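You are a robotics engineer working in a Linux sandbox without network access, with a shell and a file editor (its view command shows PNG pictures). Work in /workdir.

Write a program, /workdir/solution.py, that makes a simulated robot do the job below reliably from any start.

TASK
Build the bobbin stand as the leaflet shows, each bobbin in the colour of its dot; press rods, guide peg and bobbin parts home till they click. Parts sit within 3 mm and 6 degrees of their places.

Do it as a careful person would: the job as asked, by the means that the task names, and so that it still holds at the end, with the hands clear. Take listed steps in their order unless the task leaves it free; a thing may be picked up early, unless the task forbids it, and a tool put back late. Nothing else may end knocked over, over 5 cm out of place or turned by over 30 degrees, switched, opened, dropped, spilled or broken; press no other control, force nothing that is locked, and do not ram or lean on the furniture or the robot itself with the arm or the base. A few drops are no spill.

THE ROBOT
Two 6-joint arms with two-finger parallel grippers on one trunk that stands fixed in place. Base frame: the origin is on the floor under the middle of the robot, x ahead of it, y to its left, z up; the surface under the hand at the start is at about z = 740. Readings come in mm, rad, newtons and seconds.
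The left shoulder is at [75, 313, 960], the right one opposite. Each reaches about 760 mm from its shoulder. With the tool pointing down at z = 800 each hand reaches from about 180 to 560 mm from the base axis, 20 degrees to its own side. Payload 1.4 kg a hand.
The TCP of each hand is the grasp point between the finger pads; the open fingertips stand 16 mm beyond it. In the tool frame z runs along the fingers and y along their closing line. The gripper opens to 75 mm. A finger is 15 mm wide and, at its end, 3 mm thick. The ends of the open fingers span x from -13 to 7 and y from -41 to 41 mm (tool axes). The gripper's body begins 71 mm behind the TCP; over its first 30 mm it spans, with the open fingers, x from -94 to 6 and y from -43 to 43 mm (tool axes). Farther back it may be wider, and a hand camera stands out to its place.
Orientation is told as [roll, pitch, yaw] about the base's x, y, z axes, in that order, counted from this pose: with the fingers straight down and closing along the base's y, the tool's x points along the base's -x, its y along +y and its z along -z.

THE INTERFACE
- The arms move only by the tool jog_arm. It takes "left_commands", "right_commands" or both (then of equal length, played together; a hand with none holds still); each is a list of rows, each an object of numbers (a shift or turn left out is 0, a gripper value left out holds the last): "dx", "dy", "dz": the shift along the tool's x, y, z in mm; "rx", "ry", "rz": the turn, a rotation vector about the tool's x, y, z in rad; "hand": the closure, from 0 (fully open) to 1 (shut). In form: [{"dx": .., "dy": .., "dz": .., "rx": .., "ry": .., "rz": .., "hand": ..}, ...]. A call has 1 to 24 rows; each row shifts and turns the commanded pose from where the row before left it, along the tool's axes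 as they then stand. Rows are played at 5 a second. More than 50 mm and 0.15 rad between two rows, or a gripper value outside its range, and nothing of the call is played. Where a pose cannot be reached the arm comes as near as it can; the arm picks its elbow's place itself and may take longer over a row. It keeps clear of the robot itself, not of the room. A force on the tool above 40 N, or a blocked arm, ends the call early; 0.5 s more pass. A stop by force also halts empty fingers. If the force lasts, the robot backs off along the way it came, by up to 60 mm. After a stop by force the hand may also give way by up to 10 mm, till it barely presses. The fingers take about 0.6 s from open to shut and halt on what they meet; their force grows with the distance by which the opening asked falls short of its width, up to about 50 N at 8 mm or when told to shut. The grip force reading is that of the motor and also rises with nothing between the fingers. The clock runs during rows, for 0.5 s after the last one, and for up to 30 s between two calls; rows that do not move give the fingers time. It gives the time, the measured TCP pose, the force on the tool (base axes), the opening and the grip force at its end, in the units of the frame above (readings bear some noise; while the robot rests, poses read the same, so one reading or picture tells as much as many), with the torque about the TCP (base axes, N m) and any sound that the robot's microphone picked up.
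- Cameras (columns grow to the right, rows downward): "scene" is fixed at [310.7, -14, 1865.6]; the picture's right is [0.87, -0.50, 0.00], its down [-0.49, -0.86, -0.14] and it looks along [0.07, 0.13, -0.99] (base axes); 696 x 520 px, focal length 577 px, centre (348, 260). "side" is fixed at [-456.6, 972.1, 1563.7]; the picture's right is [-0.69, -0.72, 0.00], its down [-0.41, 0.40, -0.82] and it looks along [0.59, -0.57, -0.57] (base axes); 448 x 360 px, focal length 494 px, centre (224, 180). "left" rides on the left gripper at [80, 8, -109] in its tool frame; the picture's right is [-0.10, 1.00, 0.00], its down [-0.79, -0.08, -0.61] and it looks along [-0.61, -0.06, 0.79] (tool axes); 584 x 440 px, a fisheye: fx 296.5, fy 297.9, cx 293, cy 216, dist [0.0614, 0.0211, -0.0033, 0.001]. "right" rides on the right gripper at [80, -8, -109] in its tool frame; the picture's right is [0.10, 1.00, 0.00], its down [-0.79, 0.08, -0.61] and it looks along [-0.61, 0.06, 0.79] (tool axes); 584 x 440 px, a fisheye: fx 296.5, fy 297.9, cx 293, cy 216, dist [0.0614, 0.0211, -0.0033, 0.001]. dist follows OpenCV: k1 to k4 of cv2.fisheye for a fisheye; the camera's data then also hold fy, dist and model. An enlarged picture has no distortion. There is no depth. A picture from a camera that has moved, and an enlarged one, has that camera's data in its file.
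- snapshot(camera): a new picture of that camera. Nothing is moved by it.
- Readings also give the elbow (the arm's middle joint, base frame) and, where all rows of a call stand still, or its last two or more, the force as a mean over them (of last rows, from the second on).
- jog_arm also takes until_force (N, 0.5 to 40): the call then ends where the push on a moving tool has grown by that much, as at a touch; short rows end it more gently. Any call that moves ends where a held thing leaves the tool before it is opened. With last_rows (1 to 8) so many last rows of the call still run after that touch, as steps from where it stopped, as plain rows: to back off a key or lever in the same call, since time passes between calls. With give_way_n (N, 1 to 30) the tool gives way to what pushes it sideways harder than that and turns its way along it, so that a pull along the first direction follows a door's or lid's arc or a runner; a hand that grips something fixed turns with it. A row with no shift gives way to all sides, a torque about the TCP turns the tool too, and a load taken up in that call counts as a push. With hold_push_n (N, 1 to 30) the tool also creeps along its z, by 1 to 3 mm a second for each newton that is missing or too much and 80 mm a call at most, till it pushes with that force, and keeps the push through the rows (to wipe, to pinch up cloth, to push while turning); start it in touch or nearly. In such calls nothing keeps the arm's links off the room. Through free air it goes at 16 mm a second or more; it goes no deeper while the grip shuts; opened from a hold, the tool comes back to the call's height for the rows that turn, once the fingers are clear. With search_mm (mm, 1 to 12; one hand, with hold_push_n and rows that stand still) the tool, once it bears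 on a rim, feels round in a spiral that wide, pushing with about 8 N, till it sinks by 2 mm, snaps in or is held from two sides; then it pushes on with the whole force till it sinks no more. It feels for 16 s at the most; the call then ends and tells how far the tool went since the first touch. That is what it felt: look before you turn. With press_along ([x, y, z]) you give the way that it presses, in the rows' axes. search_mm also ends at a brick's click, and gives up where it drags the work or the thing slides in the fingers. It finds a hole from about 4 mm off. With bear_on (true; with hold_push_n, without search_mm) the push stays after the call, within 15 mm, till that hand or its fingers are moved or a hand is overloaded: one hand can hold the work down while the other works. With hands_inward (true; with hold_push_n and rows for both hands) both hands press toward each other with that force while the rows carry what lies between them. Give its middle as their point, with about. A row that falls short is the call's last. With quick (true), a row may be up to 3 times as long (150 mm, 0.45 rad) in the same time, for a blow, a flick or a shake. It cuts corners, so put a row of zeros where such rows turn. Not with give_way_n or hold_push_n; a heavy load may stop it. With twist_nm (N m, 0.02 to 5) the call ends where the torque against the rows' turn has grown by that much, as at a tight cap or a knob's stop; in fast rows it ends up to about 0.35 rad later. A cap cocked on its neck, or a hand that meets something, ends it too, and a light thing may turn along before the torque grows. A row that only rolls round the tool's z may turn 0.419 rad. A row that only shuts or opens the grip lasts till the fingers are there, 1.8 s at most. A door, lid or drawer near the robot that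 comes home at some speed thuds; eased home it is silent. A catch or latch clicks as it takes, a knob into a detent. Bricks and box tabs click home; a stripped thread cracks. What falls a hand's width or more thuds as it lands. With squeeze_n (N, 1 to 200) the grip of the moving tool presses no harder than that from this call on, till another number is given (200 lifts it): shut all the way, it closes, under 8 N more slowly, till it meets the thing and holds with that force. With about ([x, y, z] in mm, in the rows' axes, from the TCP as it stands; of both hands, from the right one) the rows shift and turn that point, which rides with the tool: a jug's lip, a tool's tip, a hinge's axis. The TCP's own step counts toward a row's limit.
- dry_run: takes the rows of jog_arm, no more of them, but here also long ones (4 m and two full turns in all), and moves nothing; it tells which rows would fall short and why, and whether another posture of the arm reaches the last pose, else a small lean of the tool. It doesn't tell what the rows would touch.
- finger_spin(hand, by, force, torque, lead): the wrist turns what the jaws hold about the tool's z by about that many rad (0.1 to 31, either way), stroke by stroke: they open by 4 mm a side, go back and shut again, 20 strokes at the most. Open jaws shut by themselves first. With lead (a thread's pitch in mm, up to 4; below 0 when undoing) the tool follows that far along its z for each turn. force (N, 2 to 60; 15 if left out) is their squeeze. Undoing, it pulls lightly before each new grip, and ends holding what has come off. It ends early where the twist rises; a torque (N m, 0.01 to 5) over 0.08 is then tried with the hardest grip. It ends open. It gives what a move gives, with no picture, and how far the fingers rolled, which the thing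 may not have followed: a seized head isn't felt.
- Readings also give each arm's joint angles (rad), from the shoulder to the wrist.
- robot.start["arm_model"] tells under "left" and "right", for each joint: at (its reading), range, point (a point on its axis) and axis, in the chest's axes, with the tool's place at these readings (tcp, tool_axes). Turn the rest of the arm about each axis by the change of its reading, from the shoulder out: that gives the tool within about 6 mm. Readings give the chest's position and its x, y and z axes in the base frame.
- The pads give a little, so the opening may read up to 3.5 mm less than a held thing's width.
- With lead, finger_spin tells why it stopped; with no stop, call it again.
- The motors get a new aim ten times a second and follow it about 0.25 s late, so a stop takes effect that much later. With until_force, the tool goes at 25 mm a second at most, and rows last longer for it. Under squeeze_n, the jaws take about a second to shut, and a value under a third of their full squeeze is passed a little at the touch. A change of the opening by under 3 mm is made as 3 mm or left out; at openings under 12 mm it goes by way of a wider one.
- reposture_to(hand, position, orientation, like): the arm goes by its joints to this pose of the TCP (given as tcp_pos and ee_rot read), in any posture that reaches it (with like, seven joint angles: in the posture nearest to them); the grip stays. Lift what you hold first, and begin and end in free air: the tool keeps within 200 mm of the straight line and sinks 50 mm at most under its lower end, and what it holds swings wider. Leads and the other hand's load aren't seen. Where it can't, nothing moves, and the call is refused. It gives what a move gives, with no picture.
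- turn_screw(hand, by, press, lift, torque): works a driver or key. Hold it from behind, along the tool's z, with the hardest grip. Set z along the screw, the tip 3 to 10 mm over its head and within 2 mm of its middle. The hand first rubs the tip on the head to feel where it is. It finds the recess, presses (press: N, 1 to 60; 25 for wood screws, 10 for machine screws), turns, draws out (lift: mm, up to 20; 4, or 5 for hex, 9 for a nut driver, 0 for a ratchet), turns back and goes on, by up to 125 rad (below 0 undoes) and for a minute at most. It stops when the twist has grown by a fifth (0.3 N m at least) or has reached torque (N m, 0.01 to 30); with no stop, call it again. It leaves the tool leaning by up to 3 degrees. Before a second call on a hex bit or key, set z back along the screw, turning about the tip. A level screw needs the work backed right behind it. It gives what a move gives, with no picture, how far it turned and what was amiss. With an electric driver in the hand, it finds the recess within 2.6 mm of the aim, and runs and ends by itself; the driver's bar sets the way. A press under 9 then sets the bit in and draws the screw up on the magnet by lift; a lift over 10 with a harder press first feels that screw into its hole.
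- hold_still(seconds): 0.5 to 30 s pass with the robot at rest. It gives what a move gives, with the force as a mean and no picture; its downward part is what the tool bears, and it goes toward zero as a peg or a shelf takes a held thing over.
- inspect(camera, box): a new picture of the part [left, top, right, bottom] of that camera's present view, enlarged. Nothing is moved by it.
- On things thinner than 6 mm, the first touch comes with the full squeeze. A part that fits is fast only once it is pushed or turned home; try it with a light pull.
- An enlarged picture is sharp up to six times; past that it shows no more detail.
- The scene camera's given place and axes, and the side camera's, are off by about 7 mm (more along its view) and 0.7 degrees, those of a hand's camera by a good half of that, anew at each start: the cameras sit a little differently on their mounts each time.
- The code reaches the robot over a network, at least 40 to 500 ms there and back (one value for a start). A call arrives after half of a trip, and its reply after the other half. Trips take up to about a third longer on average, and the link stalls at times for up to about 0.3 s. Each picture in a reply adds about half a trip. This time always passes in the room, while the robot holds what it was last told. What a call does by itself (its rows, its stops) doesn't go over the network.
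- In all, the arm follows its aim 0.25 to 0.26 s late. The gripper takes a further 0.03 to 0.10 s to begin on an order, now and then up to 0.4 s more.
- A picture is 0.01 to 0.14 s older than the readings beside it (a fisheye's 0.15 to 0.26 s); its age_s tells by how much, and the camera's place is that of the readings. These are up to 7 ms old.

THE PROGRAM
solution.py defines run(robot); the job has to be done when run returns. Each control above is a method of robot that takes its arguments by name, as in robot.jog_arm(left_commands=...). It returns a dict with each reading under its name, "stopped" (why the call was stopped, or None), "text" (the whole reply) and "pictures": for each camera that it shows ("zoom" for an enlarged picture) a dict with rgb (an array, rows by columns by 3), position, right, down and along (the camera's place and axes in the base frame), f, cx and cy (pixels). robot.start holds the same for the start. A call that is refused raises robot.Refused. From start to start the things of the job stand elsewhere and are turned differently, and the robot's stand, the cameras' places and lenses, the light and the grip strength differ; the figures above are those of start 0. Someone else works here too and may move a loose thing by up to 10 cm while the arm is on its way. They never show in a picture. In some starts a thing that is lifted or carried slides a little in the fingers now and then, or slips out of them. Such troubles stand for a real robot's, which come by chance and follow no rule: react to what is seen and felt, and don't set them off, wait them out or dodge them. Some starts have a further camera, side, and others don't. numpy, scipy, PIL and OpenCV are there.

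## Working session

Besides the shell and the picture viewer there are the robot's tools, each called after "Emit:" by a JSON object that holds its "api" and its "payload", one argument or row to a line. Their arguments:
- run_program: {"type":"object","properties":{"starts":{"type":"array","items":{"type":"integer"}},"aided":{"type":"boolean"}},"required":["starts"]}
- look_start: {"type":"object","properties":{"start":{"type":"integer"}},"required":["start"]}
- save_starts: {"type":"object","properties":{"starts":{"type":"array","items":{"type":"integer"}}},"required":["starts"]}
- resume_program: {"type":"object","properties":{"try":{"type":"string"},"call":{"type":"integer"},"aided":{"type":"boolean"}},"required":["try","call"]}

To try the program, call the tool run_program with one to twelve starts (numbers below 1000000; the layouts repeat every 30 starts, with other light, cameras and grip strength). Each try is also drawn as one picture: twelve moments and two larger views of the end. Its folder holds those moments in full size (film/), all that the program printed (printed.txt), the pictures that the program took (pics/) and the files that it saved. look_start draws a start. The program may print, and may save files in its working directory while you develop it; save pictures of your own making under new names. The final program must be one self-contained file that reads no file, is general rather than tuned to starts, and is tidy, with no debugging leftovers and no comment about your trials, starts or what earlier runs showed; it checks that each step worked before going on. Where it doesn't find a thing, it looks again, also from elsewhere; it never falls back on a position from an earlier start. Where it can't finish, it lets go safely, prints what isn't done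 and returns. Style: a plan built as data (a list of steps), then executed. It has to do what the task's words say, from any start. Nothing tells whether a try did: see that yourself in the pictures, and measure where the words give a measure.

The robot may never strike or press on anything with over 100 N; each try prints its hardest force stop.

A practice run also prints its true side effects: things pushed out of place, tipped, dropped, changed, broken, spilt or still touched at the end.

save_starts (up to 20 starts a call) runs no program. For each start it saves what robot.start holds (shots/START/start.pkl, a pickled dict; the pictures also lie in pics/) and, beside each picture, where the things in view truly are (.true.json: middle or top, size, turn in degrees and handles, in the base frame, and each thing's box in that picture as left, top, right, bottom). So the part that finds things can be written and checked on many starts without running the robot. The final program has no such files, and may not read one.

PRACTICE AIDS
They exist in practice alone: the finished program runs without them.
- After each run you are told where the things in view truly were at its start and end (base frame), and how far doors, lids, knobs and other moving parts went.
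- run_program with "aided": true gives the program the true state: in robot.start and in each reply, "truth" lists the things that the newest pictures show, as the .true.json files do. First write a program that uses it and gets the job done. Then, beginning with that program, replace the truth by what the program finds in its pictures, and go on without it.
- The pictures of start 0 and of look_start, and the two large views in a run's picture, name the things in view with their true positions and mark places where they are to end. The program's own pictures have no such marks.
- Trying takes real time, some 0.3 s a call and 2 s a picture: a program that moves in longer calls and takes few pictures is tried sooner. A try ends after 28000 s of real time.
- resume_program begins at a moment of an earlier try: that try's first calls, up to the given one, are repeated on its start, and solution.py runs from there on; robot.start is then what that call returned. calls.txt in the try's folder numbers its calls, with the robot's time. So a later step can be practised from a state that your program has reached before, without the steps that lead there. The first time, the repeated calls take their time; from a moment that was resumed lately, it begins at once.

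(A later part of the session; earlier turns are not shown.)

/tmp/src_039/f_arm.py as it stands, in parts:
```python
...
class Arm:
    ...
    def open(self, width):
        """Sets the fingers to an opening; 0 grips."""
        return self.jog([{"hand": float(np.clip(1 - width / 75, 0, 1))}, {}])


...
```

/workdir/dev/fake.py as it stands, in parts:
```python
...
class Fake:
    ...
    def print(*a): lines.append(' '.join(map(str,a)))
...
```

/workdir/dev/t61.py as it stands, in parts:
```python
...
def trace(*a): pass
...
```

View /tmp/v.png

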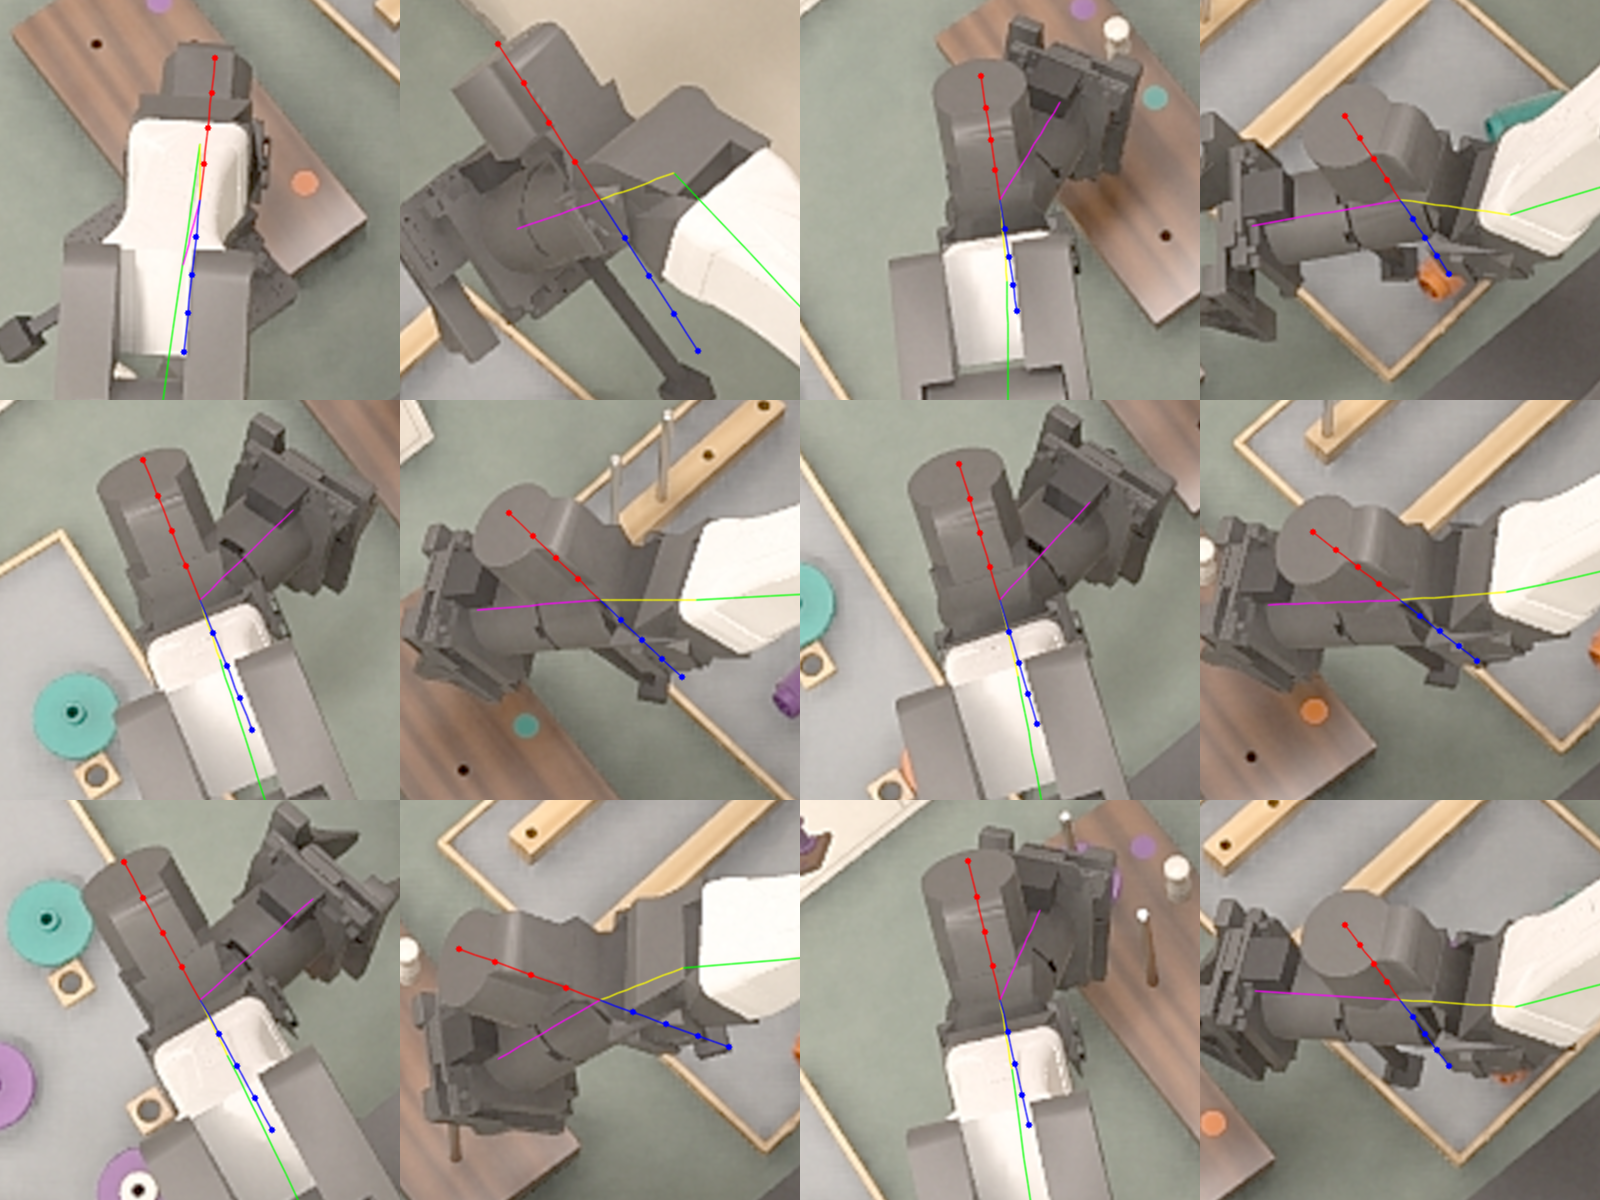

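```bash
cd /workdir; sed -n 112,162p src/b_shapes.py; cat dev/ed.py; cat dev/fake.py
```

```text
    return shape


def disc(shape):
    return shape.turned((29, 10), (30, 11), (30, 17), (29, 18)).circles((30, 11), (30, 17), (29, 18))


def tray_shape():
    shape = Shape()
    for s in (1, -1):
        shape.box(*np.sort([(s * 125, -170, 0), (s * 130, 170, 12)], 0), edges=False)
        shape.box(*np.sort([(-130, s * 165, 0), (130, s * 170, 12)], 0), edges=False)
    return shape.frame(130, 170, 12).frame(125, 165, 12)


def finger_pieces(shape, sign=1, half=0.0):
    """Adds one finger, its outline given as x, z and the y of its inner and outer faces."""
    tip, neck = [(7, 16, 0, 3), (-4, 16, 0, 3)], [(7, -10, 0.5, 7.3), (-29, -10, 1, 7.3)]
    waist = [(7, -36, 1, 18), (-56, -36, 2, 14)]
    heel = [(7, -50, 1.5, 24), (-94, -52, 2, 22), (7, -64, 2, 24), (-94, -64, 2, 24)]
    for outline in (tip + neck, neck + waist, waist + heel):
        shape.hull([(x, sign * (half + y), z) for x, z, *faces in outline for y in faces])
    return shape


def hand_body():
    return Shape().box((-94, -48, -98), (8, 48, -64), edges=False).box((-88, -31, -195), (-13, 31, -98), edges=False)


def palm_shape():
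    """The gripper's body and motor, and the camera on its stalk."""
    cube = np.array(list(itertools.product((-13, 13), (-21, 21), (-13, 13))))
    return hand_body().box((-14, -12, -125), (75, 12, -113)).hull(cube @ rot(EY * 0.657) + (86, 0, -122))


@functools.lru_cache(None)
def gripper_shape(width):
    """What a gripper at an opening hides from a camera."""
    return finger_pieces(finger_pieces(hand_body(), 1, width / 2), -1, width / 2)


def finger_outline(width):
    """The edges of the fingers that stand against the background in their own camera's picture."""
    shape = Shape()
    lines = [((-6, -0.15, 14), (-37.9, 1.56, -20)), ((7, 3.3, 14), (7, 7.04, -7)), ((7, 8.38, -13), (7, 21.84, -45)),
             ((6.3, 0.3, 16), (6.3, 2.3, 16)), ((5, 0.23, 16), (-3, 0.23, 16))]
    shape.lines = [(np.array(line) + (0, width / 2, 0)) * (1, sign, 1) for line in lines for sign in (1, -1)]
    return shape


FINGER, PALM = finger_pieces(Shape()), palm_shape()
def sub(f,a,b):
    f='/workdir/src/'+f if '/' not in f else f
    s=open(f).read(); assert s.count(a)==1,(f,s.count(a),a); open(f,'w').write(s.replace(a,b))
def block(f,first,upto,new):
    f='/workdir/src/'+f; s=open(f).read(); a=s.index(first); b=s.index(upto,a+1) if upto else len(s); open(f,'w').write(s[:a]+new+s[b:])
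# offline smoke test: ideal arms, no vision, no contact
exec(open('dev/lib.py').read()); exec(open('dev/trace.py').read()); exec(open('dev/xt.py').read())
from truth import things
import traceback, builtins
TR=[]
def trace(*a): TR.append(a)
def checkpoint(j): pass
def show(*a): pass
class Fake:
    class Refused(Exception): pass
    def __init__(s,st):
        s.start=pickle.load(open(f'shots/{st}/start.pkl','rb')); s.T={n:readT(s.start,n) for n in SIDES}; s.w={n:75. for n in SIDES}; s.t=0; s.n=0
    def jog_arm(s,**k):
        s.n+=1
        for n in SIDES:
            for r in k.get(n+'_commands',[]):
                v=np.array([r.get(c,0) for c in ("dx","dy","dz","rx","ry","rz")]); s.t+=.2
                if norm(v[:3])>50 or norm(v[3:])>.15: raise s.Refused(f'row too long {v}')
                s.T[n]=s.T[n]@twist(v)
                if 'hand' in r: s.w[n]=75*(1-r['hand']) if r['hand']<1 else s.job.errand.move.grasp.width-1
        s.t+=.7; out=dict(time=s.t,stopped=None)
        for n in SIDES: out.update({n+'_tcp_pos':s.T[n][:3,3],n+'_ee_rot':Rotation.from_matrix(s.T[n][:3,:3]@FINGERS_DOWN).as_euler('xyz'),n+'_grip_width':s.w[n],n+'_ft_force':[0,0,0],n+'_joint angles':np.zeros(7)})
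        return out
FRICTION=FRICTION*0
Bench.find_plank=lambda s: False
Bench.look_round=Bench.sharpen=Hand.feel=lambda *a: None
def measure(s,part,at,focus): p=Body(part.shape,at); p.match=1; return p
Bench.measure=measure
def hunt(s,part,guesses): part.lost=False
Bench.hunt=hunt
def push(s,T,point,*forces):
    f=-forces[-1][2]
    if f>=12 or s.held.kind is END_KIND and f==4 and np.random.rand()<.4: s.rig.clicks+=1
    return dict(stopped=None)
Arm.push=push
def layout(s):
    r=Fake(s); T=things(s); job=r.job=Job(r); b=job.bench; b.parts=[]
    if s==0: T.append(dict(name='bobbin core tray',centre=[328,-178,755],yaw=-93))
    b.plank=Body(PLANK,true_pose([t for t in T if 'plank' in t['name']][0])); b.rig.look=lambda *a: b.scene; b.find_leaflet()
    for t in T:
        k=true_kind(t['name'])
        if k: b.parts.append(Part(k,t['name'].split()[0] if k in (WHORL_KIND,CORE_KIND,END_KIND) else None,true_pose(t)))
        elif 'tray' in t['name']: n='right' if 'core' in t['name'] else 'left'; b.fixtures[n]=Body(TRAYS[n].shape,true_pose(t))
    if 'right' not in b.fixtures:
        rods=np.array([p.middle for p in b.parts if p.kind is ROD_KIND]); rods=rods[np.argsort(-rods[:,1])]; y=heading(rods[-1]-rods[0]); b.fixtures['right']=Body(CORE_TRAY,flat(*rods[1,:2],740,y)@shift(30,-120,0))
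    if 'left' not in b.fixtures:
        P=np.array([p.middle for p in b.parts if p.kind in (WHORL_KIND,END_KIND)]); b.fixtures['left']=Body(DISC_TRAY,flat(*(P.min(0)+P.max(0))[:2]/2,740,np.pi/2))
    for n in SIDES: b.walls[n]=SIDES[n]*max(SIDES[n]*b.fixtures[n].pose[1,3]+TRAYS[n].wall,420)
    for st in PLAN:
        if sum(suits(p,st) for p in b.parts)<sum(x.kind is st.kind and x.colour==st.colour for x in PLAN):
            job.todo.remove(st)
    return r,job
if __name__=='__main__':
  for s in map(int,sys.argv[1:]):
    TR.clear(); r,job=layout(s); t0=time.process_time(); lines=[]
    def print(*a): lines.append(' '.join(map(str,a)))
    try: job.work()
    except Trouble as t: lines.append('GIVE UP '+str(t))
    except Exception: traceback.print_exc()
    job.stand_clear()
    hopes=[a[1] for a in TR if a[0]=='watch']
    builtins.print(s,'cpu',round(time.process_time()-t0),'t',round(r.t),'jogs',r.n,'todo',len(job.todo),'watch',len(hopes),np.percentile(hopes,[0,10,50]).round(1),[l for l in lines if not l.startswith('seated')],flush=True)
```

```bash
cd /workdir; c() { sed -n "$2,$3p" runs/039_start$1/trace.txt | grep -v '^ *pic' | sed 's/  */ /g; s/\[ /[/g; s/ \]/]/g' | cut -c1-150; echo ------; }; n=$(grep -n "refused" runs/039_start19/trace.txt | head -1 | cut -d: -f1); c 19 $((n-14)) $((n+8)); grep -n "cannot reach\|fell short\|SHORT" runs/039_start*/trace.txt | cut -c1-220
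```

```text
settle [1.1 0.69 1.61 -0.05 -0. 0.33] 2.07
settle [-0.13 1.21 0.03 0.36 0.2 -0.05] 1.22
sharpen orange core 0.62 0.56 522 [0.13 -0.73 -0.89 0.18 -0.84 0.]
settle [-0.19 0.53 -0.35 0.23 0.12 0.23] 0.67
settle [0.11 1.1 1.38 0.17 0.26 0.12] 1.77
settle [-0.19 0.87 1.27 0.09 0.08 -0.45] 1.56
settle [0.32 0.58 1.68 0.05 0.09 -0.] 1.81
settle [0.23 0.56 1.67 0.04 0.1 0.01] 1.77
grip 31.6 [-0.05 -0.24 1.19]
feel 0.7 260 [-1.36 -0.8 0.48 0.46 1.08 0.03]
CHECKPOINT 483 cpu 71
TROUBLE jog_arm was refused: row 16 steps farther than a row can; nothing moved
plank 0.89 166
 plank moved by 2.24
 followed [1. -9. 28. -34. 4. -2.]
feel 0.63 260 [0.38 -0.01 0.5 -0.11 -2.35 0.32]
feel 0.65 260 [0.39 -0.01 0.5 -0.12 -2.36 0.32]
feel 0.67 259 [-0.1 0. 0.35 -0.01 -0.45 0.02]
watch 0.76 538 [442.57 307.09 986.12]
------
runs/039_start18/trace.txt:533:SHORT row 3 (row 3: joint 4 at its end (1 is at the shoulder); short by 8.0 mm and 0.0 rad) [447.83 150.59 977.31] [ 310.24 -308.26 1010.58] [0.15 0.69 1.02 1.53 1.21 1.33]
runs/039_start18/trace.txt:534:TROUBLE the left arm fell short
runs/039_start19/trace.txt:1120:TROUBLE the left arm cannot reach there
runs/039_start19/trace.txt:1122:TROUBLE the left arm cannot reach there
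runs/039_start6/trace.txt:1332:TROUBLE the left arm cannot reach there
runs/039_start6/trace.txt:1335:SHORT row 1 (row 1: joint 4 at its end (1 is at the shoulder); short by 29.0 mm and 0.017 rad) [468.28  95.07 911.86] [ 307.39 -310.94 1012.47] [0.51 0.92 0.75 1.54 1.94 1.42]
runs/039_start6/trace.txt:1336:TROUBLE the left arm fell short
runs/039_start6/trace.txt:2004:TROUBLE the left arm cannot reach there
runs/039_start6/trace.txt:2366:SHORT row 1 (row 1: joint 4 at its end (1 is at the shoulder); short by 11.0 mm and 0.0 rad) [471.87 114.35 927.62] [ 306.6  -308.15 1011.98] [ 0.33  0.85  0.82  1.54  1.07 -1.6 ]
runs/039_start6/trace.txt:2367:TROUBLE the left arm cannot reach there
```

```bash
cd /workdir; c() { sed -n "$2,$3p" runs/039_start$1/trace.txt | grep -v -e '^ *pic' -e guess | sed 's/  */ /g; s/\[ /[/g; s/ \]/]/g' | cut -c1-150; echo ------; }; n=$(grep -n "catches on" runs/039_start9/trace.txt | head -1 | cut -d: -f1); c 9 $((n-52)) $((n+12))
```

```text
grip 22.4 [0.42 -0.5 0.13]
feel 0.79 431 [0.17 0.94 -0.13 -0.14 -0.2 -0.21]
CHECKPOINT 2023 cpu 458
 followed [-8. -2. 6. 0. -10. -7.]
 followed [-3. 0. 2. -7. -1. -1.]
feel 0.84 431 [0.04 0.01 -0.11 -0.06 -0.01 0.01]
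watch 0.65 2329 [189.54 -115.48 989.86]
 followed [-9. 3. 6. -15. -4. -19.]
measure 0.83 945 0.79 238 [0. 1. 0.8 0.1 -0. 0.2] [-0.8 1.8 0.3 -0.2 -0.1 -0.1]
 in hand [-0.02 -0.02 0.08 -0.02 -0.04 0.07]
 offset [[0.19 1.83 81.88]] [0.05 -0.1]
measure 0.81 977 0.79 201 [0.8 0. 0. -0.2 -0.1 0.1] [0.2 0.8 -0.1 0.2 -0. 0.1]
 in hand [0.03 0.02 -0.08 0.01 0.03 -0.]
 offset [[0.93 0.43 58.97]] [-0.13 0.01]
settle [1.08 -0.13 0.56 -0.14 0.21 0.03] 1.32
settle [0.53 0.31 -0.36 -0.18 0.22 -0.03] 0.87
 dip 48.0 51.84 [1.1 0.1 3.8]
 bear 1.5 2 [-4.85 11.48 44.85] [-0.58 0.91 -0.48] False
watch 0.88 0 [187.84 -113.27 991.34]
measure 0.8 923 0.83 194 [-0.5 -0.1 0.2 0.2 -0.1 -0.] [-0. 0.1 0.6 0.2 -0. 0.1]
 in hand [0.05 -0.05 -0.05 -0.23 -0.2 0.13]
 offset [[-4.55 10.88 44.82]] [1.26 -2.23]
!! 2934.9 None stopped in row 3 (left hand): the force on the tool changed by as much as was asked; the commanded pose now lies on the row's line, as 
measure 0.58 962 0.75 191 [0.1 -0.5 0.4 -0. 0.3 -0.] [0.1 0.1 -0.6 0.1 -0. -0.]
 in hand [0.04 0.02 0.05 0.06 -0.33 0.09]
 offset [[-6.45 13.11 43.03]] [0.9 -2.26]
!! 2938.3 None stopped in row 2 (left hand): the force on the tool changed by as much as was asked; the commanded pose now lies on the row's line, as 
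measure 0.8 957 0.78 193 [-0.3 0. -0.5 0.1 -0.3 -0.1] [-0.1 -0.1 0.3 -0. 0. 0.]
 in hand [0.04 -0. 0. 0.04 -0.25 0.12]
 offset [[-6.67 12.59 42.6]] [0.27 -1.38]
!! 2941.9 None stopped in row 3 (left hand): the force on the tool changed by as much as was asked; the commanded pose now lies on the row's line, as 
measure 0.63 958 0.81 191 [0.5 1.8 -0.1 -0.2 0.3 0.1] [0.1 0.2 0. 0. -0. -0.]
 in hand [0.02 0.02 -0.04 0.07 -0. -0.04]
 offset [[-7.79 13.52 43.16]] [0.69 -1.28]
!! 2945.7 None stopped in row 3 (left hand): the force on the tool changed by as much as was asked; the commanded pose now lies on the row's line, as 
measure 0.8 960 0.67 195 [-1.2 0.2 0.7 -0. -0.2 -0.3] [0.1 -0.2 -0.3 0. 0. 0.1]
 in hand [0.13 -0.03 0.05 -0.11 -0.97 0.26]
 offset [[-7.46 11.91 41.9]] [-0.22 0.04]
!! 2949.5 None stopped in row 3 (left hand): the force on the tool changed by as much as was asked; the commanded pose now lies on the row's line, as 
measure 0.82 956 0.51 194 [0.4 0.3 -0.7 0. -0.1 0.] [-0.2 0.1 0.3 -0.1 0. -0.]
 in hand [-0.01 0.01 -0.02 0.07 0.24 0.08]
 offset [[-6.75 12.33 43.22]] [-0.15 -0.1]
TROUBLE the orange end catches on its way down
 followed [-8. 2. -4. 1. -8. -11.]
!! 2957.5 None stopped in row 3 (left hand): the force on the tool changed by as much as was asked; the commanded pose now lies on the row's line, as 
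!! 2958.7 thud None
plank 0.95 81
 followed [-4. -2. 0. 2. -2. 5.]
plank 0.96 167
 plank moved by 0.45
 followed [2. -5. 10. -6. 2. 4.]
 followed [-3. 1. -1. 1. 3. -11.]
 followed [5. -4. 3. -1. 2. 13.]
 followed [-3. 12. -11. 0. -5. -4.]
 followed [2. -1. 4. -1. -2. -1.]
------
```

```bash
cd /workdir; cat > dev/t47.py <<'E'
# per gate: how deep the plain dip got, and which bear got it in; lateral offset afterwards
import re,glob,sys,collections,numpy as np
S=collections.defaultdict(lambda: collections.Counter()); lat=collections.defaultdict(list)
GATES={'peg':[13],'rod':[18],'whorl':[130],'core':[112,10],'end':[52,10],'rail':[12]}
for f in glob.glob(f'runs/{sys.argv[1]}_start*/trace.txt'):
    kind=None; seq=[]
    def flush():
        global seq
        if not seq or seq[0][0]!='dip': seq=[]; return
        rim=round(seq[0][2]+4); hd=[h for n,h,_ in seq if n=='dip'][-1]
        state='in' if hd<rim-5 else 'ledge' if hd<rim-1.5 else 'rim'
        ok=next((n for n,h,_ in seq if h<rim-5),None)
        S[kind,rim][state+':'+str(ok)]+=1
        if state=='rim' and len(seq)>1: lat[kind,rim].append(round(seq[-1][2]))
        seq=[]
    for l in open(f):
        l=l.replace('[',' ').replace(']',' ').split()
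        if not l or l[0]=='!!': continue
        if l[0]=='===': flush(); kind=next(k for k in GATES if k in l[1:3])
        elif l[0]=='dip': seq.append(('dip',float(l[2]),float(l[1])))
        elif l[0]=='bear' and (l[1],l[2]) in (('1.5','2'),('5','2'),('8','2.5')): seq.append(('b'+l[1],float(l[5]),np.hypot(float(l[3]),float(l[4]))))
        else: flush()
for k in sorted(S): print(k,sorted(S[k].items()),'lateral after rim',sorted(lat[k]))
E
python dev/t47.py 039 | cut -c1-420
```

```text
('core', 10) [('in:dip', 6), ('ledge:b1.5', 12), ('ledge:b5', 2), ('ledge:b8', 1), ('rim:None', 4), ('rim:b1.5', 4), ('rim:b5', 11)] lateral after rim [1, 1, 2, 2, 2, 2, 2, 2, 2, 2, 2, 2, 2, 2, 2, 3, 3, 4, 4]
('core', 112) [('in:dip', 28), ('rim:b1.5', 8)] lateral after rim [4, 4, 4, 4, 5, 5, 5, 5]
('end', 10) [('in:dip', 264), ('ledge:None', 8), ('ledge:b1.5', 84), ('ledge:b5', 14), ('ledge:b8', 2), ('rim:None', 20), ('rim:b1.5', 26), ('rim:b5', 37), ('rim:b8', 7)] lateral after rim [0, 0, 0, 0, 0, 0, 0, 0, 0, 0, 0, 0, 0, 0, 0, 0, 0, 0, 0, 1, 1, 1, 1, 1, 1, 1, 1, 1, 1, 1, 1, 1, 1, 1, 1, 1, 1, 1, 1, 1, 1, 1, 1, 1, 1, 1, 1, 1, 1, 1, 1, 1, 1, 1, 1, 1, 1, 1, 1, 1, 1, 1, 1, 1, 1, 1, 1, 1, 1, 1, 2, 2, 2, 2, 2, 2, 2,
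('end', 52) [('in:dip', 25), ('rim:b1.5', 9), ('rim:b5', 2)] lateral after rim [0, 1, 1, 1, 1, 1, 1, 1, 2, 2, 12]
('peg', 13) [('ledge:b5', 1), ('ledge:b8', 2), ('rim:None', 1), ('rim:b5', 7), ('rim:b8', 2)] lateral after rim [0, 1, 1, 1, 2, 2, 2, 2, 2, 3]
('rail', 12) [('in:dip', 5), ('rim:b1.5', 3), ('rim:b5', 2)] lateral after rim [1, 1, 1, 1, 3]
('rod', 18) [('in:dip', 7), ('ledge:b1.5', 1), ('ledge:b5', 1), ('rim:None', 1), ('rim:b1.5', 1), ('rim:b5', 25), ('rim:b8', 1)] lateral after rim [0, 0, 1, 1, 1, 1, 1, 1, 1, 1, 1, 1, 2, 2, 2, 2, 2, 2, 3, 3, 3, 3, 3, 3, 3, 3, 4, 5]
('whorl', 130) [('in:dip', 26), ('ledge:b5', 1), ('rim:b1.5', 8), ('rim:b5', 1)] lateral after rim [1, 1, 1, 1, 1, 1, 1, 1, 2]
```

```bash
cd /workdir; grep -h -B2 -A3 "turned@3 flip 0" runs/039_start*/trace.txt | grep -e FACT | awk '{print $2,$3,"rel",$7,"h",$9,"corez",$11,"read",$(NF-1),$NF}' | head -5; for f in runs/039_start*/trace.txt; do grep "FACT" $f | grep "flip 0" | awk -v f=$(basename $(dirname $f)) '{printf "%s %s %s rel %.0f h %.1f cz %.1f rd %s %s\n",f,$2,$3,$7,$9,$11,$(NF-1),$NF}'; done | grep -A2 -B1 "turned@3" | head -60
```

```text
teal turned@3 rel -25.0 h 3.0 corez 0.0 read 2.6 False
teal bear4 rel -25.0 h 0.0 corez 0.0 read 0.1 False
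teal turned@3 rel -5.0 h 3.0 corez 0.0 read 3.6 False
teal bear4 rel -5.0 h 3.0 corez 0.0 read 4.2 False
039_start16 teal bear4 rel 38 h 0.0 cz 0.0 rd 0.2 False
039_start16 teal turned@3 rel -25 h 3.0 cz 0.0 rd 2.6 False
039_start16 teal bear4 rel -25 h 0.0 cz 0.0 rd 0.1 False
039_start16 teal turned@3 rel -5 h 3.0 cz 0.0 rd 3.6 False
039_start16 teal bear4 rel -5 h 3.0 cz 0.0 rd 4.2 False
039_start16 teal pressed rel -6 h 0.0 cz 0.0 rd 0.8 True
```

```bash
cd /workdir; for s in 3 6 9 12 14 15 16 17 18 19; do awk -v s=$s '/^===/{e=$0; ph="pick"} /^grip/{ph="held"} /turn on/{ph="turn back=" $(NF-1); n++} /FACT/{ph="after-turn"} /^settle/{l2=l1; l1=$0} /something is in the way/{gsub(/  */," ",l1); print s,NR,substr(e,5,30),"|",ph,"|",l1}' runs/039_start$s/trace.txt; done | cut -c1-170
```

```text
3 1048 orange core right -7.19 -8 80  | pick | settle [-1.37 -3.37 2.89 0.44 -0.49 0.11] 4.64
3 1123 orange core right -4.83 -29 62 | pick | settle [-2.36 -4.55 2.55 0.32 -0.23 0.08] 5.72
3 2097 rail right -2.76 -20 -20 seat  | pick | settle [-1.96 -0.85 4.17 0.32 -0.26 0.3 ] 4.69
3 2133 rail right -2.84 -20 -20 seat  | pick | settle [-3.63 2.04 6.74 -0.41 -0.78 -0. ] 7.92
6 1330 teal end left -0.16 25 25 seat | after-turn | settle [ 8.43 0.8 6.17 3.64 -1.98 -1.38] 10.67
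6 1701 teal end right -0.25 35 35 sea | after-turn | settle [10.45 2.29 16.22 0.98 -2.04 -0.33] 21.75
6 2002 teal end left -0.25 25 25 seat | after-turn | settle [ 2.29 1.01 4.28 0.21 0.18 -0.37] 5.26
6 2364 teal end left -0.67 23 23 seat | after-turn | settle [ 5.39 -0.62 10.55 -1.64 1.82 0.39] 13.75
6 2689 teal end right -0.67 42 42 sea | after-turn | settle [ 2.69 0.83 3.9 0.25 -0.41 -0.1 ] 5.2
6 3298 teal end right -1.27 62 62 sea | after-turn | settle [13.94 0.69 9.4 0.46 1.17 -0.17] 18.77
6 3728 teal end left -1.6 -26 -26 sea | turn back=0.52 | settle [ 0.54 -2.48 5.11 0.58 -0.72 -0.39] 5.7
6 3750 teal end left -1.57 -24 -24 se | pick | settle [-1.47 1.03 5.53 -0.39 -1.04 0.1 ] 5.81
6 3950 teal end left -1.64 56 56 seat | after-turn | settle [-3.55 -0.81 -3.17 0.02 0.07 -0.34] 4.85
9 1229 teal end left -0.13 23 25 seat | after-turn | settle [-7.28 0.1 -8.33 -1.04 1.87 1.47] 12.63
9 1429 teal end left -0.43 15 15 seat | pick | settle [-2.74 -0.47 -3.36 0.1 -0.45 -0.98] 4.36
9 1775 teal end left -0.49 15 15 seat | after-turn | settle [-1.2 0.38 -4.33 0.07 0.21 0.09] 4.7
12 1626 purple end left -0.05 16 15 se | after-turn | settle [ 8.77 -1.72 1.26 -4.5 -2.25 2.72] 8.34
12 1946 purple end right -0.13 27 27 s | after-turn | settle [ 6.79 0.28 13.88 0.5 0.87 0.66] 16.75
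12 2228 rail left -1.4 45 45 seat 3239 | pick | settle [ 5.46 -1.78 -0.09 0.32 1.1 -0.75] 5.74
14 1156 purple end left -0.13 24 25 se | after-turn | settle [-0.92 0.73 -3.82 -3.63 -0.21 0.37] 5.27
14 1175 purple end left -0.26 7 7 seat | pick | settle [ 2.47 -0.92 5.13 0.92 1.14 -0.48] 5.77
14 1529 purple end left -0.22 15 15 se | after-turn | settle [-3.08 -1.48 -4.12 -1.24 0.69 0.15] 5.41
14 1586 purple end right -0.38 36 36 s | turn back=0.39 | settle [ 6.5 1. 4.59 -0.42 1.47 0.61] 8.02
14 1949 purple end right -0.83 50 50 s | after-turn | settle [-1.82 -2.2 -3.1 1.12 0.96 1. ] 5.27
14 2198 purple end left -0.72 23 23 se | turn back=1.04 | settle [ 7.12 0.57 -1.52 -0.18 1.57 1.8 ] 7.3
15 1089 purple end left -0.39 42 42 se | after-turn | settle [ 0.3 -2.83 2.74 -0.05 -0.02 0.21] 4.05
15 1424 purple end right -0.37 41 41 s | after-turn | settle [-6.48 -1.81 -8.29 -1.82 3.87 4.31] 12.36
15 1521 purple end right -0.9 44 44 se | after-turn | settle [ 4.54 -0.66 4.38 -0.27 1.14 2.41] 4.23
15 1593 purple end left -1.15 54 54 se | after-turn | settle [ 6.31 1.06 2.66 -1.47 2.3 -1.8 ] 5.69
15 1630 purple end left -2.05 49 49 se | pick | settle [ 4.15 -0.91 2.93 -0.12 1.18 -1.32] 5.16
16 1082 purple end left -0.18 23 25 se | after-turn | settle [-3.63 0.16 -3.79 0.2 7.13 3.6 ] 5.58
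17 173 guide peg right -1.21 50 -40 s | pick | settle [ 4.58 -1.31 -0.24 0.05 0.7 -0.77] 4.77
17 1023 orange end right -0.14 25 25 s | after-turn | settle [-2.28 -0.03 -5.13 -0.21 -0.03 -0.09] 6.09
17 1866 teal end right -0.7 46 46 seat | pick | settle [-6.59 0.42 -3.42 0.07 -0.03 0.48] 7.44
18 1358 purple end left -0.15 25 25 se | after-turn | settle [ 0.12 0.26 -3.89 -0.21 -0.53 -0.03] 4.13
19 1502 purple end right -0.36 42 42 s | after-turn | settle [-9.27 0.63 12.49 2.09 3.4 -0.19] 16.01
19 1581 purple end right -0.48 35 35 s | turn back=1.04 | settle [ 4.49 1.67 3.28 -0.57 0.86 0.47] 5.8
```

```bash
cd /workdir; c() { sed -n "$(($2-$3)),$(($2))p" runs/039_start$1/trace.txt | grep -v -e guess -e neighbour | sed 's/  */ /g; s/\[ /[/g; s/ \]/]/g' | awk '/^ pic/{printf " #%s",$2;next}{printf "\n%s",$0}' | cut -c1-120; echo; }; c 3 1048 20; c 3 2097 18; c 17 173 20; c 12 2228 18; c 9 1429 19
```

```text
 #94
=== orange core right -7.19 -8 80 seat 1560.8
 followed [-1. -6. 8. 2. 1. 0.]
round 0.82 77 [1.25 1.33 -1.52]
sharpen orange core 0.67 0.65 301 [-2.69 -0.45 -0.17 -0.69 3.01 0.] #95
settle [-0.68 1.24 -0.5 -0.09 0.24 0.02] 1.5
sharpen orange core 0.74 0.73 606 [-0.28 -0.26 0.5 -0.04 1.37 0.] #96
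settle [1.49 1.24 -0.3 -0.19 -0.02 0.17] 1.96
settle [2.23 -0.07 0.09 -0.01 0.17 -0.44] 2.23
settle [1.3 1.19 -0.44 -0.1 -0.08 -0.08] 1.81
settle [0.16 1.4 -0.56 -0.1 -0.09 -0.07] 1.51
settle [0.26 2.87 -0.85 -0.55 0.32 0.11] 3.01
settle [-1.15 1.65 -0.49 -0.41 0.03 0.05] 2.07
settle [-1.78 -2.23 2.49 0.27 -0.29 0.04] 3.78
settle [-1.4 -2.6 2.86 0.22 -0.07 0.13] 4.11
settle [-1.95 -3. 2.87 0.35 -0.36 0.3] 4.59
settle [-1.37 -3.37 2.89 0.44 -0.49 0.11] 4.64
TROUBLE something is in the way of the right hand


verify purple end 0.54 0.79 1.23
CHECKPOINT 1929 cpu 435
plank 0.97 144
 plank moved by 1.96
=== rail right -2.76 -20 -20 seat 3457.0
 followed [-1. -2. 0. 5. 4. -1.]
round 0.96 119 [-1.57 2.03 1.79]
sharpen rail 0.99 0.99 179 [-0.11 0.1 -0.33 0.1 -0.34 -0.03] #198
settle [2.11 2.19 -1.22 -0.01 -0.14 -0.17] 3.27
settle [0.16 1.27 -1.03 -0.21 -0.15 -0.28] 1.64
sharpen rail 0.96 0.98 280 [0.09 -0.7 -0.3 -0.09 0.12 -0.06] #199
settle [-0.76 -0.38 -0.53 -0.27 0.21 -0.1] 1.0
settle [-1.09 -1.07 4.26 -0.02 -0.05 -0.17] 4.53
settle [-1.16 -1.03 4.33 -0.02 -0.06 -0.16] 4.6
settle [-1.44 -0.88 3.88 0.55 0.03 0.35] 4.23
settle [-1.96 -0.85 4.17 0.32 -0.26 0.3] 4.69
TROUBLE something is in the way of the right hand


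examine 0.88 0.37 [-3.57 0.13 0.68 1.1 1.17 -0.] #3
CHECKPOINT 86 cpu 25
plank 1.0 226
 plank moved by 0.11
=== guide peg right -1.21 50 -40 seat 143.1
 followed [2. 1. -8. 15. -3. 9.]
round 0.82 28 [-0.9 1.01 -3.46]
sharpen guide peg 0.78 0.78 106 [0.17 0.14 -0.16 0.13 -0.78 0.] #4
settle [-0.56 -1.31 -0.05 0.16 0.03 0.09] 1.42
sharpen guide peg 0.66 0.39 199 [-0.72 1.26 -0.53 0.21 -0.11 -0.] #5
settle [-0.59 0.09 -0.68 -0.11 0. 0.07] 0.91
settle [5.32 -4.05 -1.37 0.29 1.08 -0.99] 6.83
settle [5.38 -3.2 -1.36 0.21 1.27 -0.98] 6.41
settle [4.94 -1.91 -1.1 0.09 1.01 -0.78] 5.41
settle [4.58 -1.31 -0.24 0.05 0.7 -0.77] 4.77
TROUBLE something is in the way of the right hand


=== rail left -1.4 45 45 seat 3239.3
 followed [-0. 12. -6. 4. -1. -1.]
 followed [3. -7. 7. -1. -2. 2.]
round 0.84 135 [1.97 -5.45 -1.33]
sharpen rail 0.79 0.79 502 [0.46 -0.1 -0.39 0.05 0.1 -0.01] #239
settle [-2.08 -0.63 -0.86 -0.13 -0.22 0.57] 2.34
settle [-3.55 0.81 -2.26 -0.13 -0.22 0.17] 4.28
settle [-2.53 1.14 -1.13 -0.17 -0.44 0.33] 3.0
settle [1.56 -0.1 0.04 0.23 0.26 -0.22] 1.56
sharpen rail 0.73 0.78 791 [0.22 -0.42 0.51 -0.03 0.08 -0.12] #240
settle [0.97 0.72 1.99 0.22 0.11 0.14] 2.33
settle [-0.05 0.57 0.47 -0.06 -0.03 -0.26] 0.74
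settle [3.5 -0.44 1.04 -0.04 0.25 -0.45] 3.68
settle [4.22 -0.5 1.24 -0.02 0.4 -0.59] 4.43
settle [4.76 -1.04 0.83 0.15 0.58 -0.46] 4.94
settle [5.46 -1.78 -0.09 0.32 1.1 -0.75] 5.74
TROUBLE something is in the way of the left hand


TROUBLE the teal end is not to be seen in the fingers
 followed [-3. -4. -1. 1. 2. 7.]
plank 0.96 122
 plank moved by 0.57
=== teal end left -0.43 15 15 seat 1959.6
 followed [2. -16. 23. -11. 3. 10.]
 followed [2. 1. 2. 3. -5. -4.]
round 0.86 139 [3.52 3.36 0.97]
sharpen teal end 0.83 0.83 499 [-0.02 0.04 -0.17 0.17 0.09 2.8] #144
settle [0.78 1.4 -0.16 -0.38 -0.11 -0.07] 1.61
sharpen teal end 0.84 0.83 994 [-0.15 -0.35 -0.51 -0.05 0.05 3.79] #145
settle [-1. 1.27 -3.4 -0.67 -0.3 -0.07] 3.77
settle [-1.11 0.79 -4.53 -0.48 -0.28 -0.72] 4.73
settle [-1.19 0.22 -5.53 -0.24 -0.29 -0.7] 5.66
settle [-0.87 0.5 -4.58 -0.22 -0.16 -0.82] 4.69
settle [-1.68 0.25 -4.55 -0.29 -0.14 -0.82] 4.86
settle [-2.74 -0.47 -3.36 0.1 -0.45 -0.98] 4.36
TROUBLE something is in the way of the left hand
```

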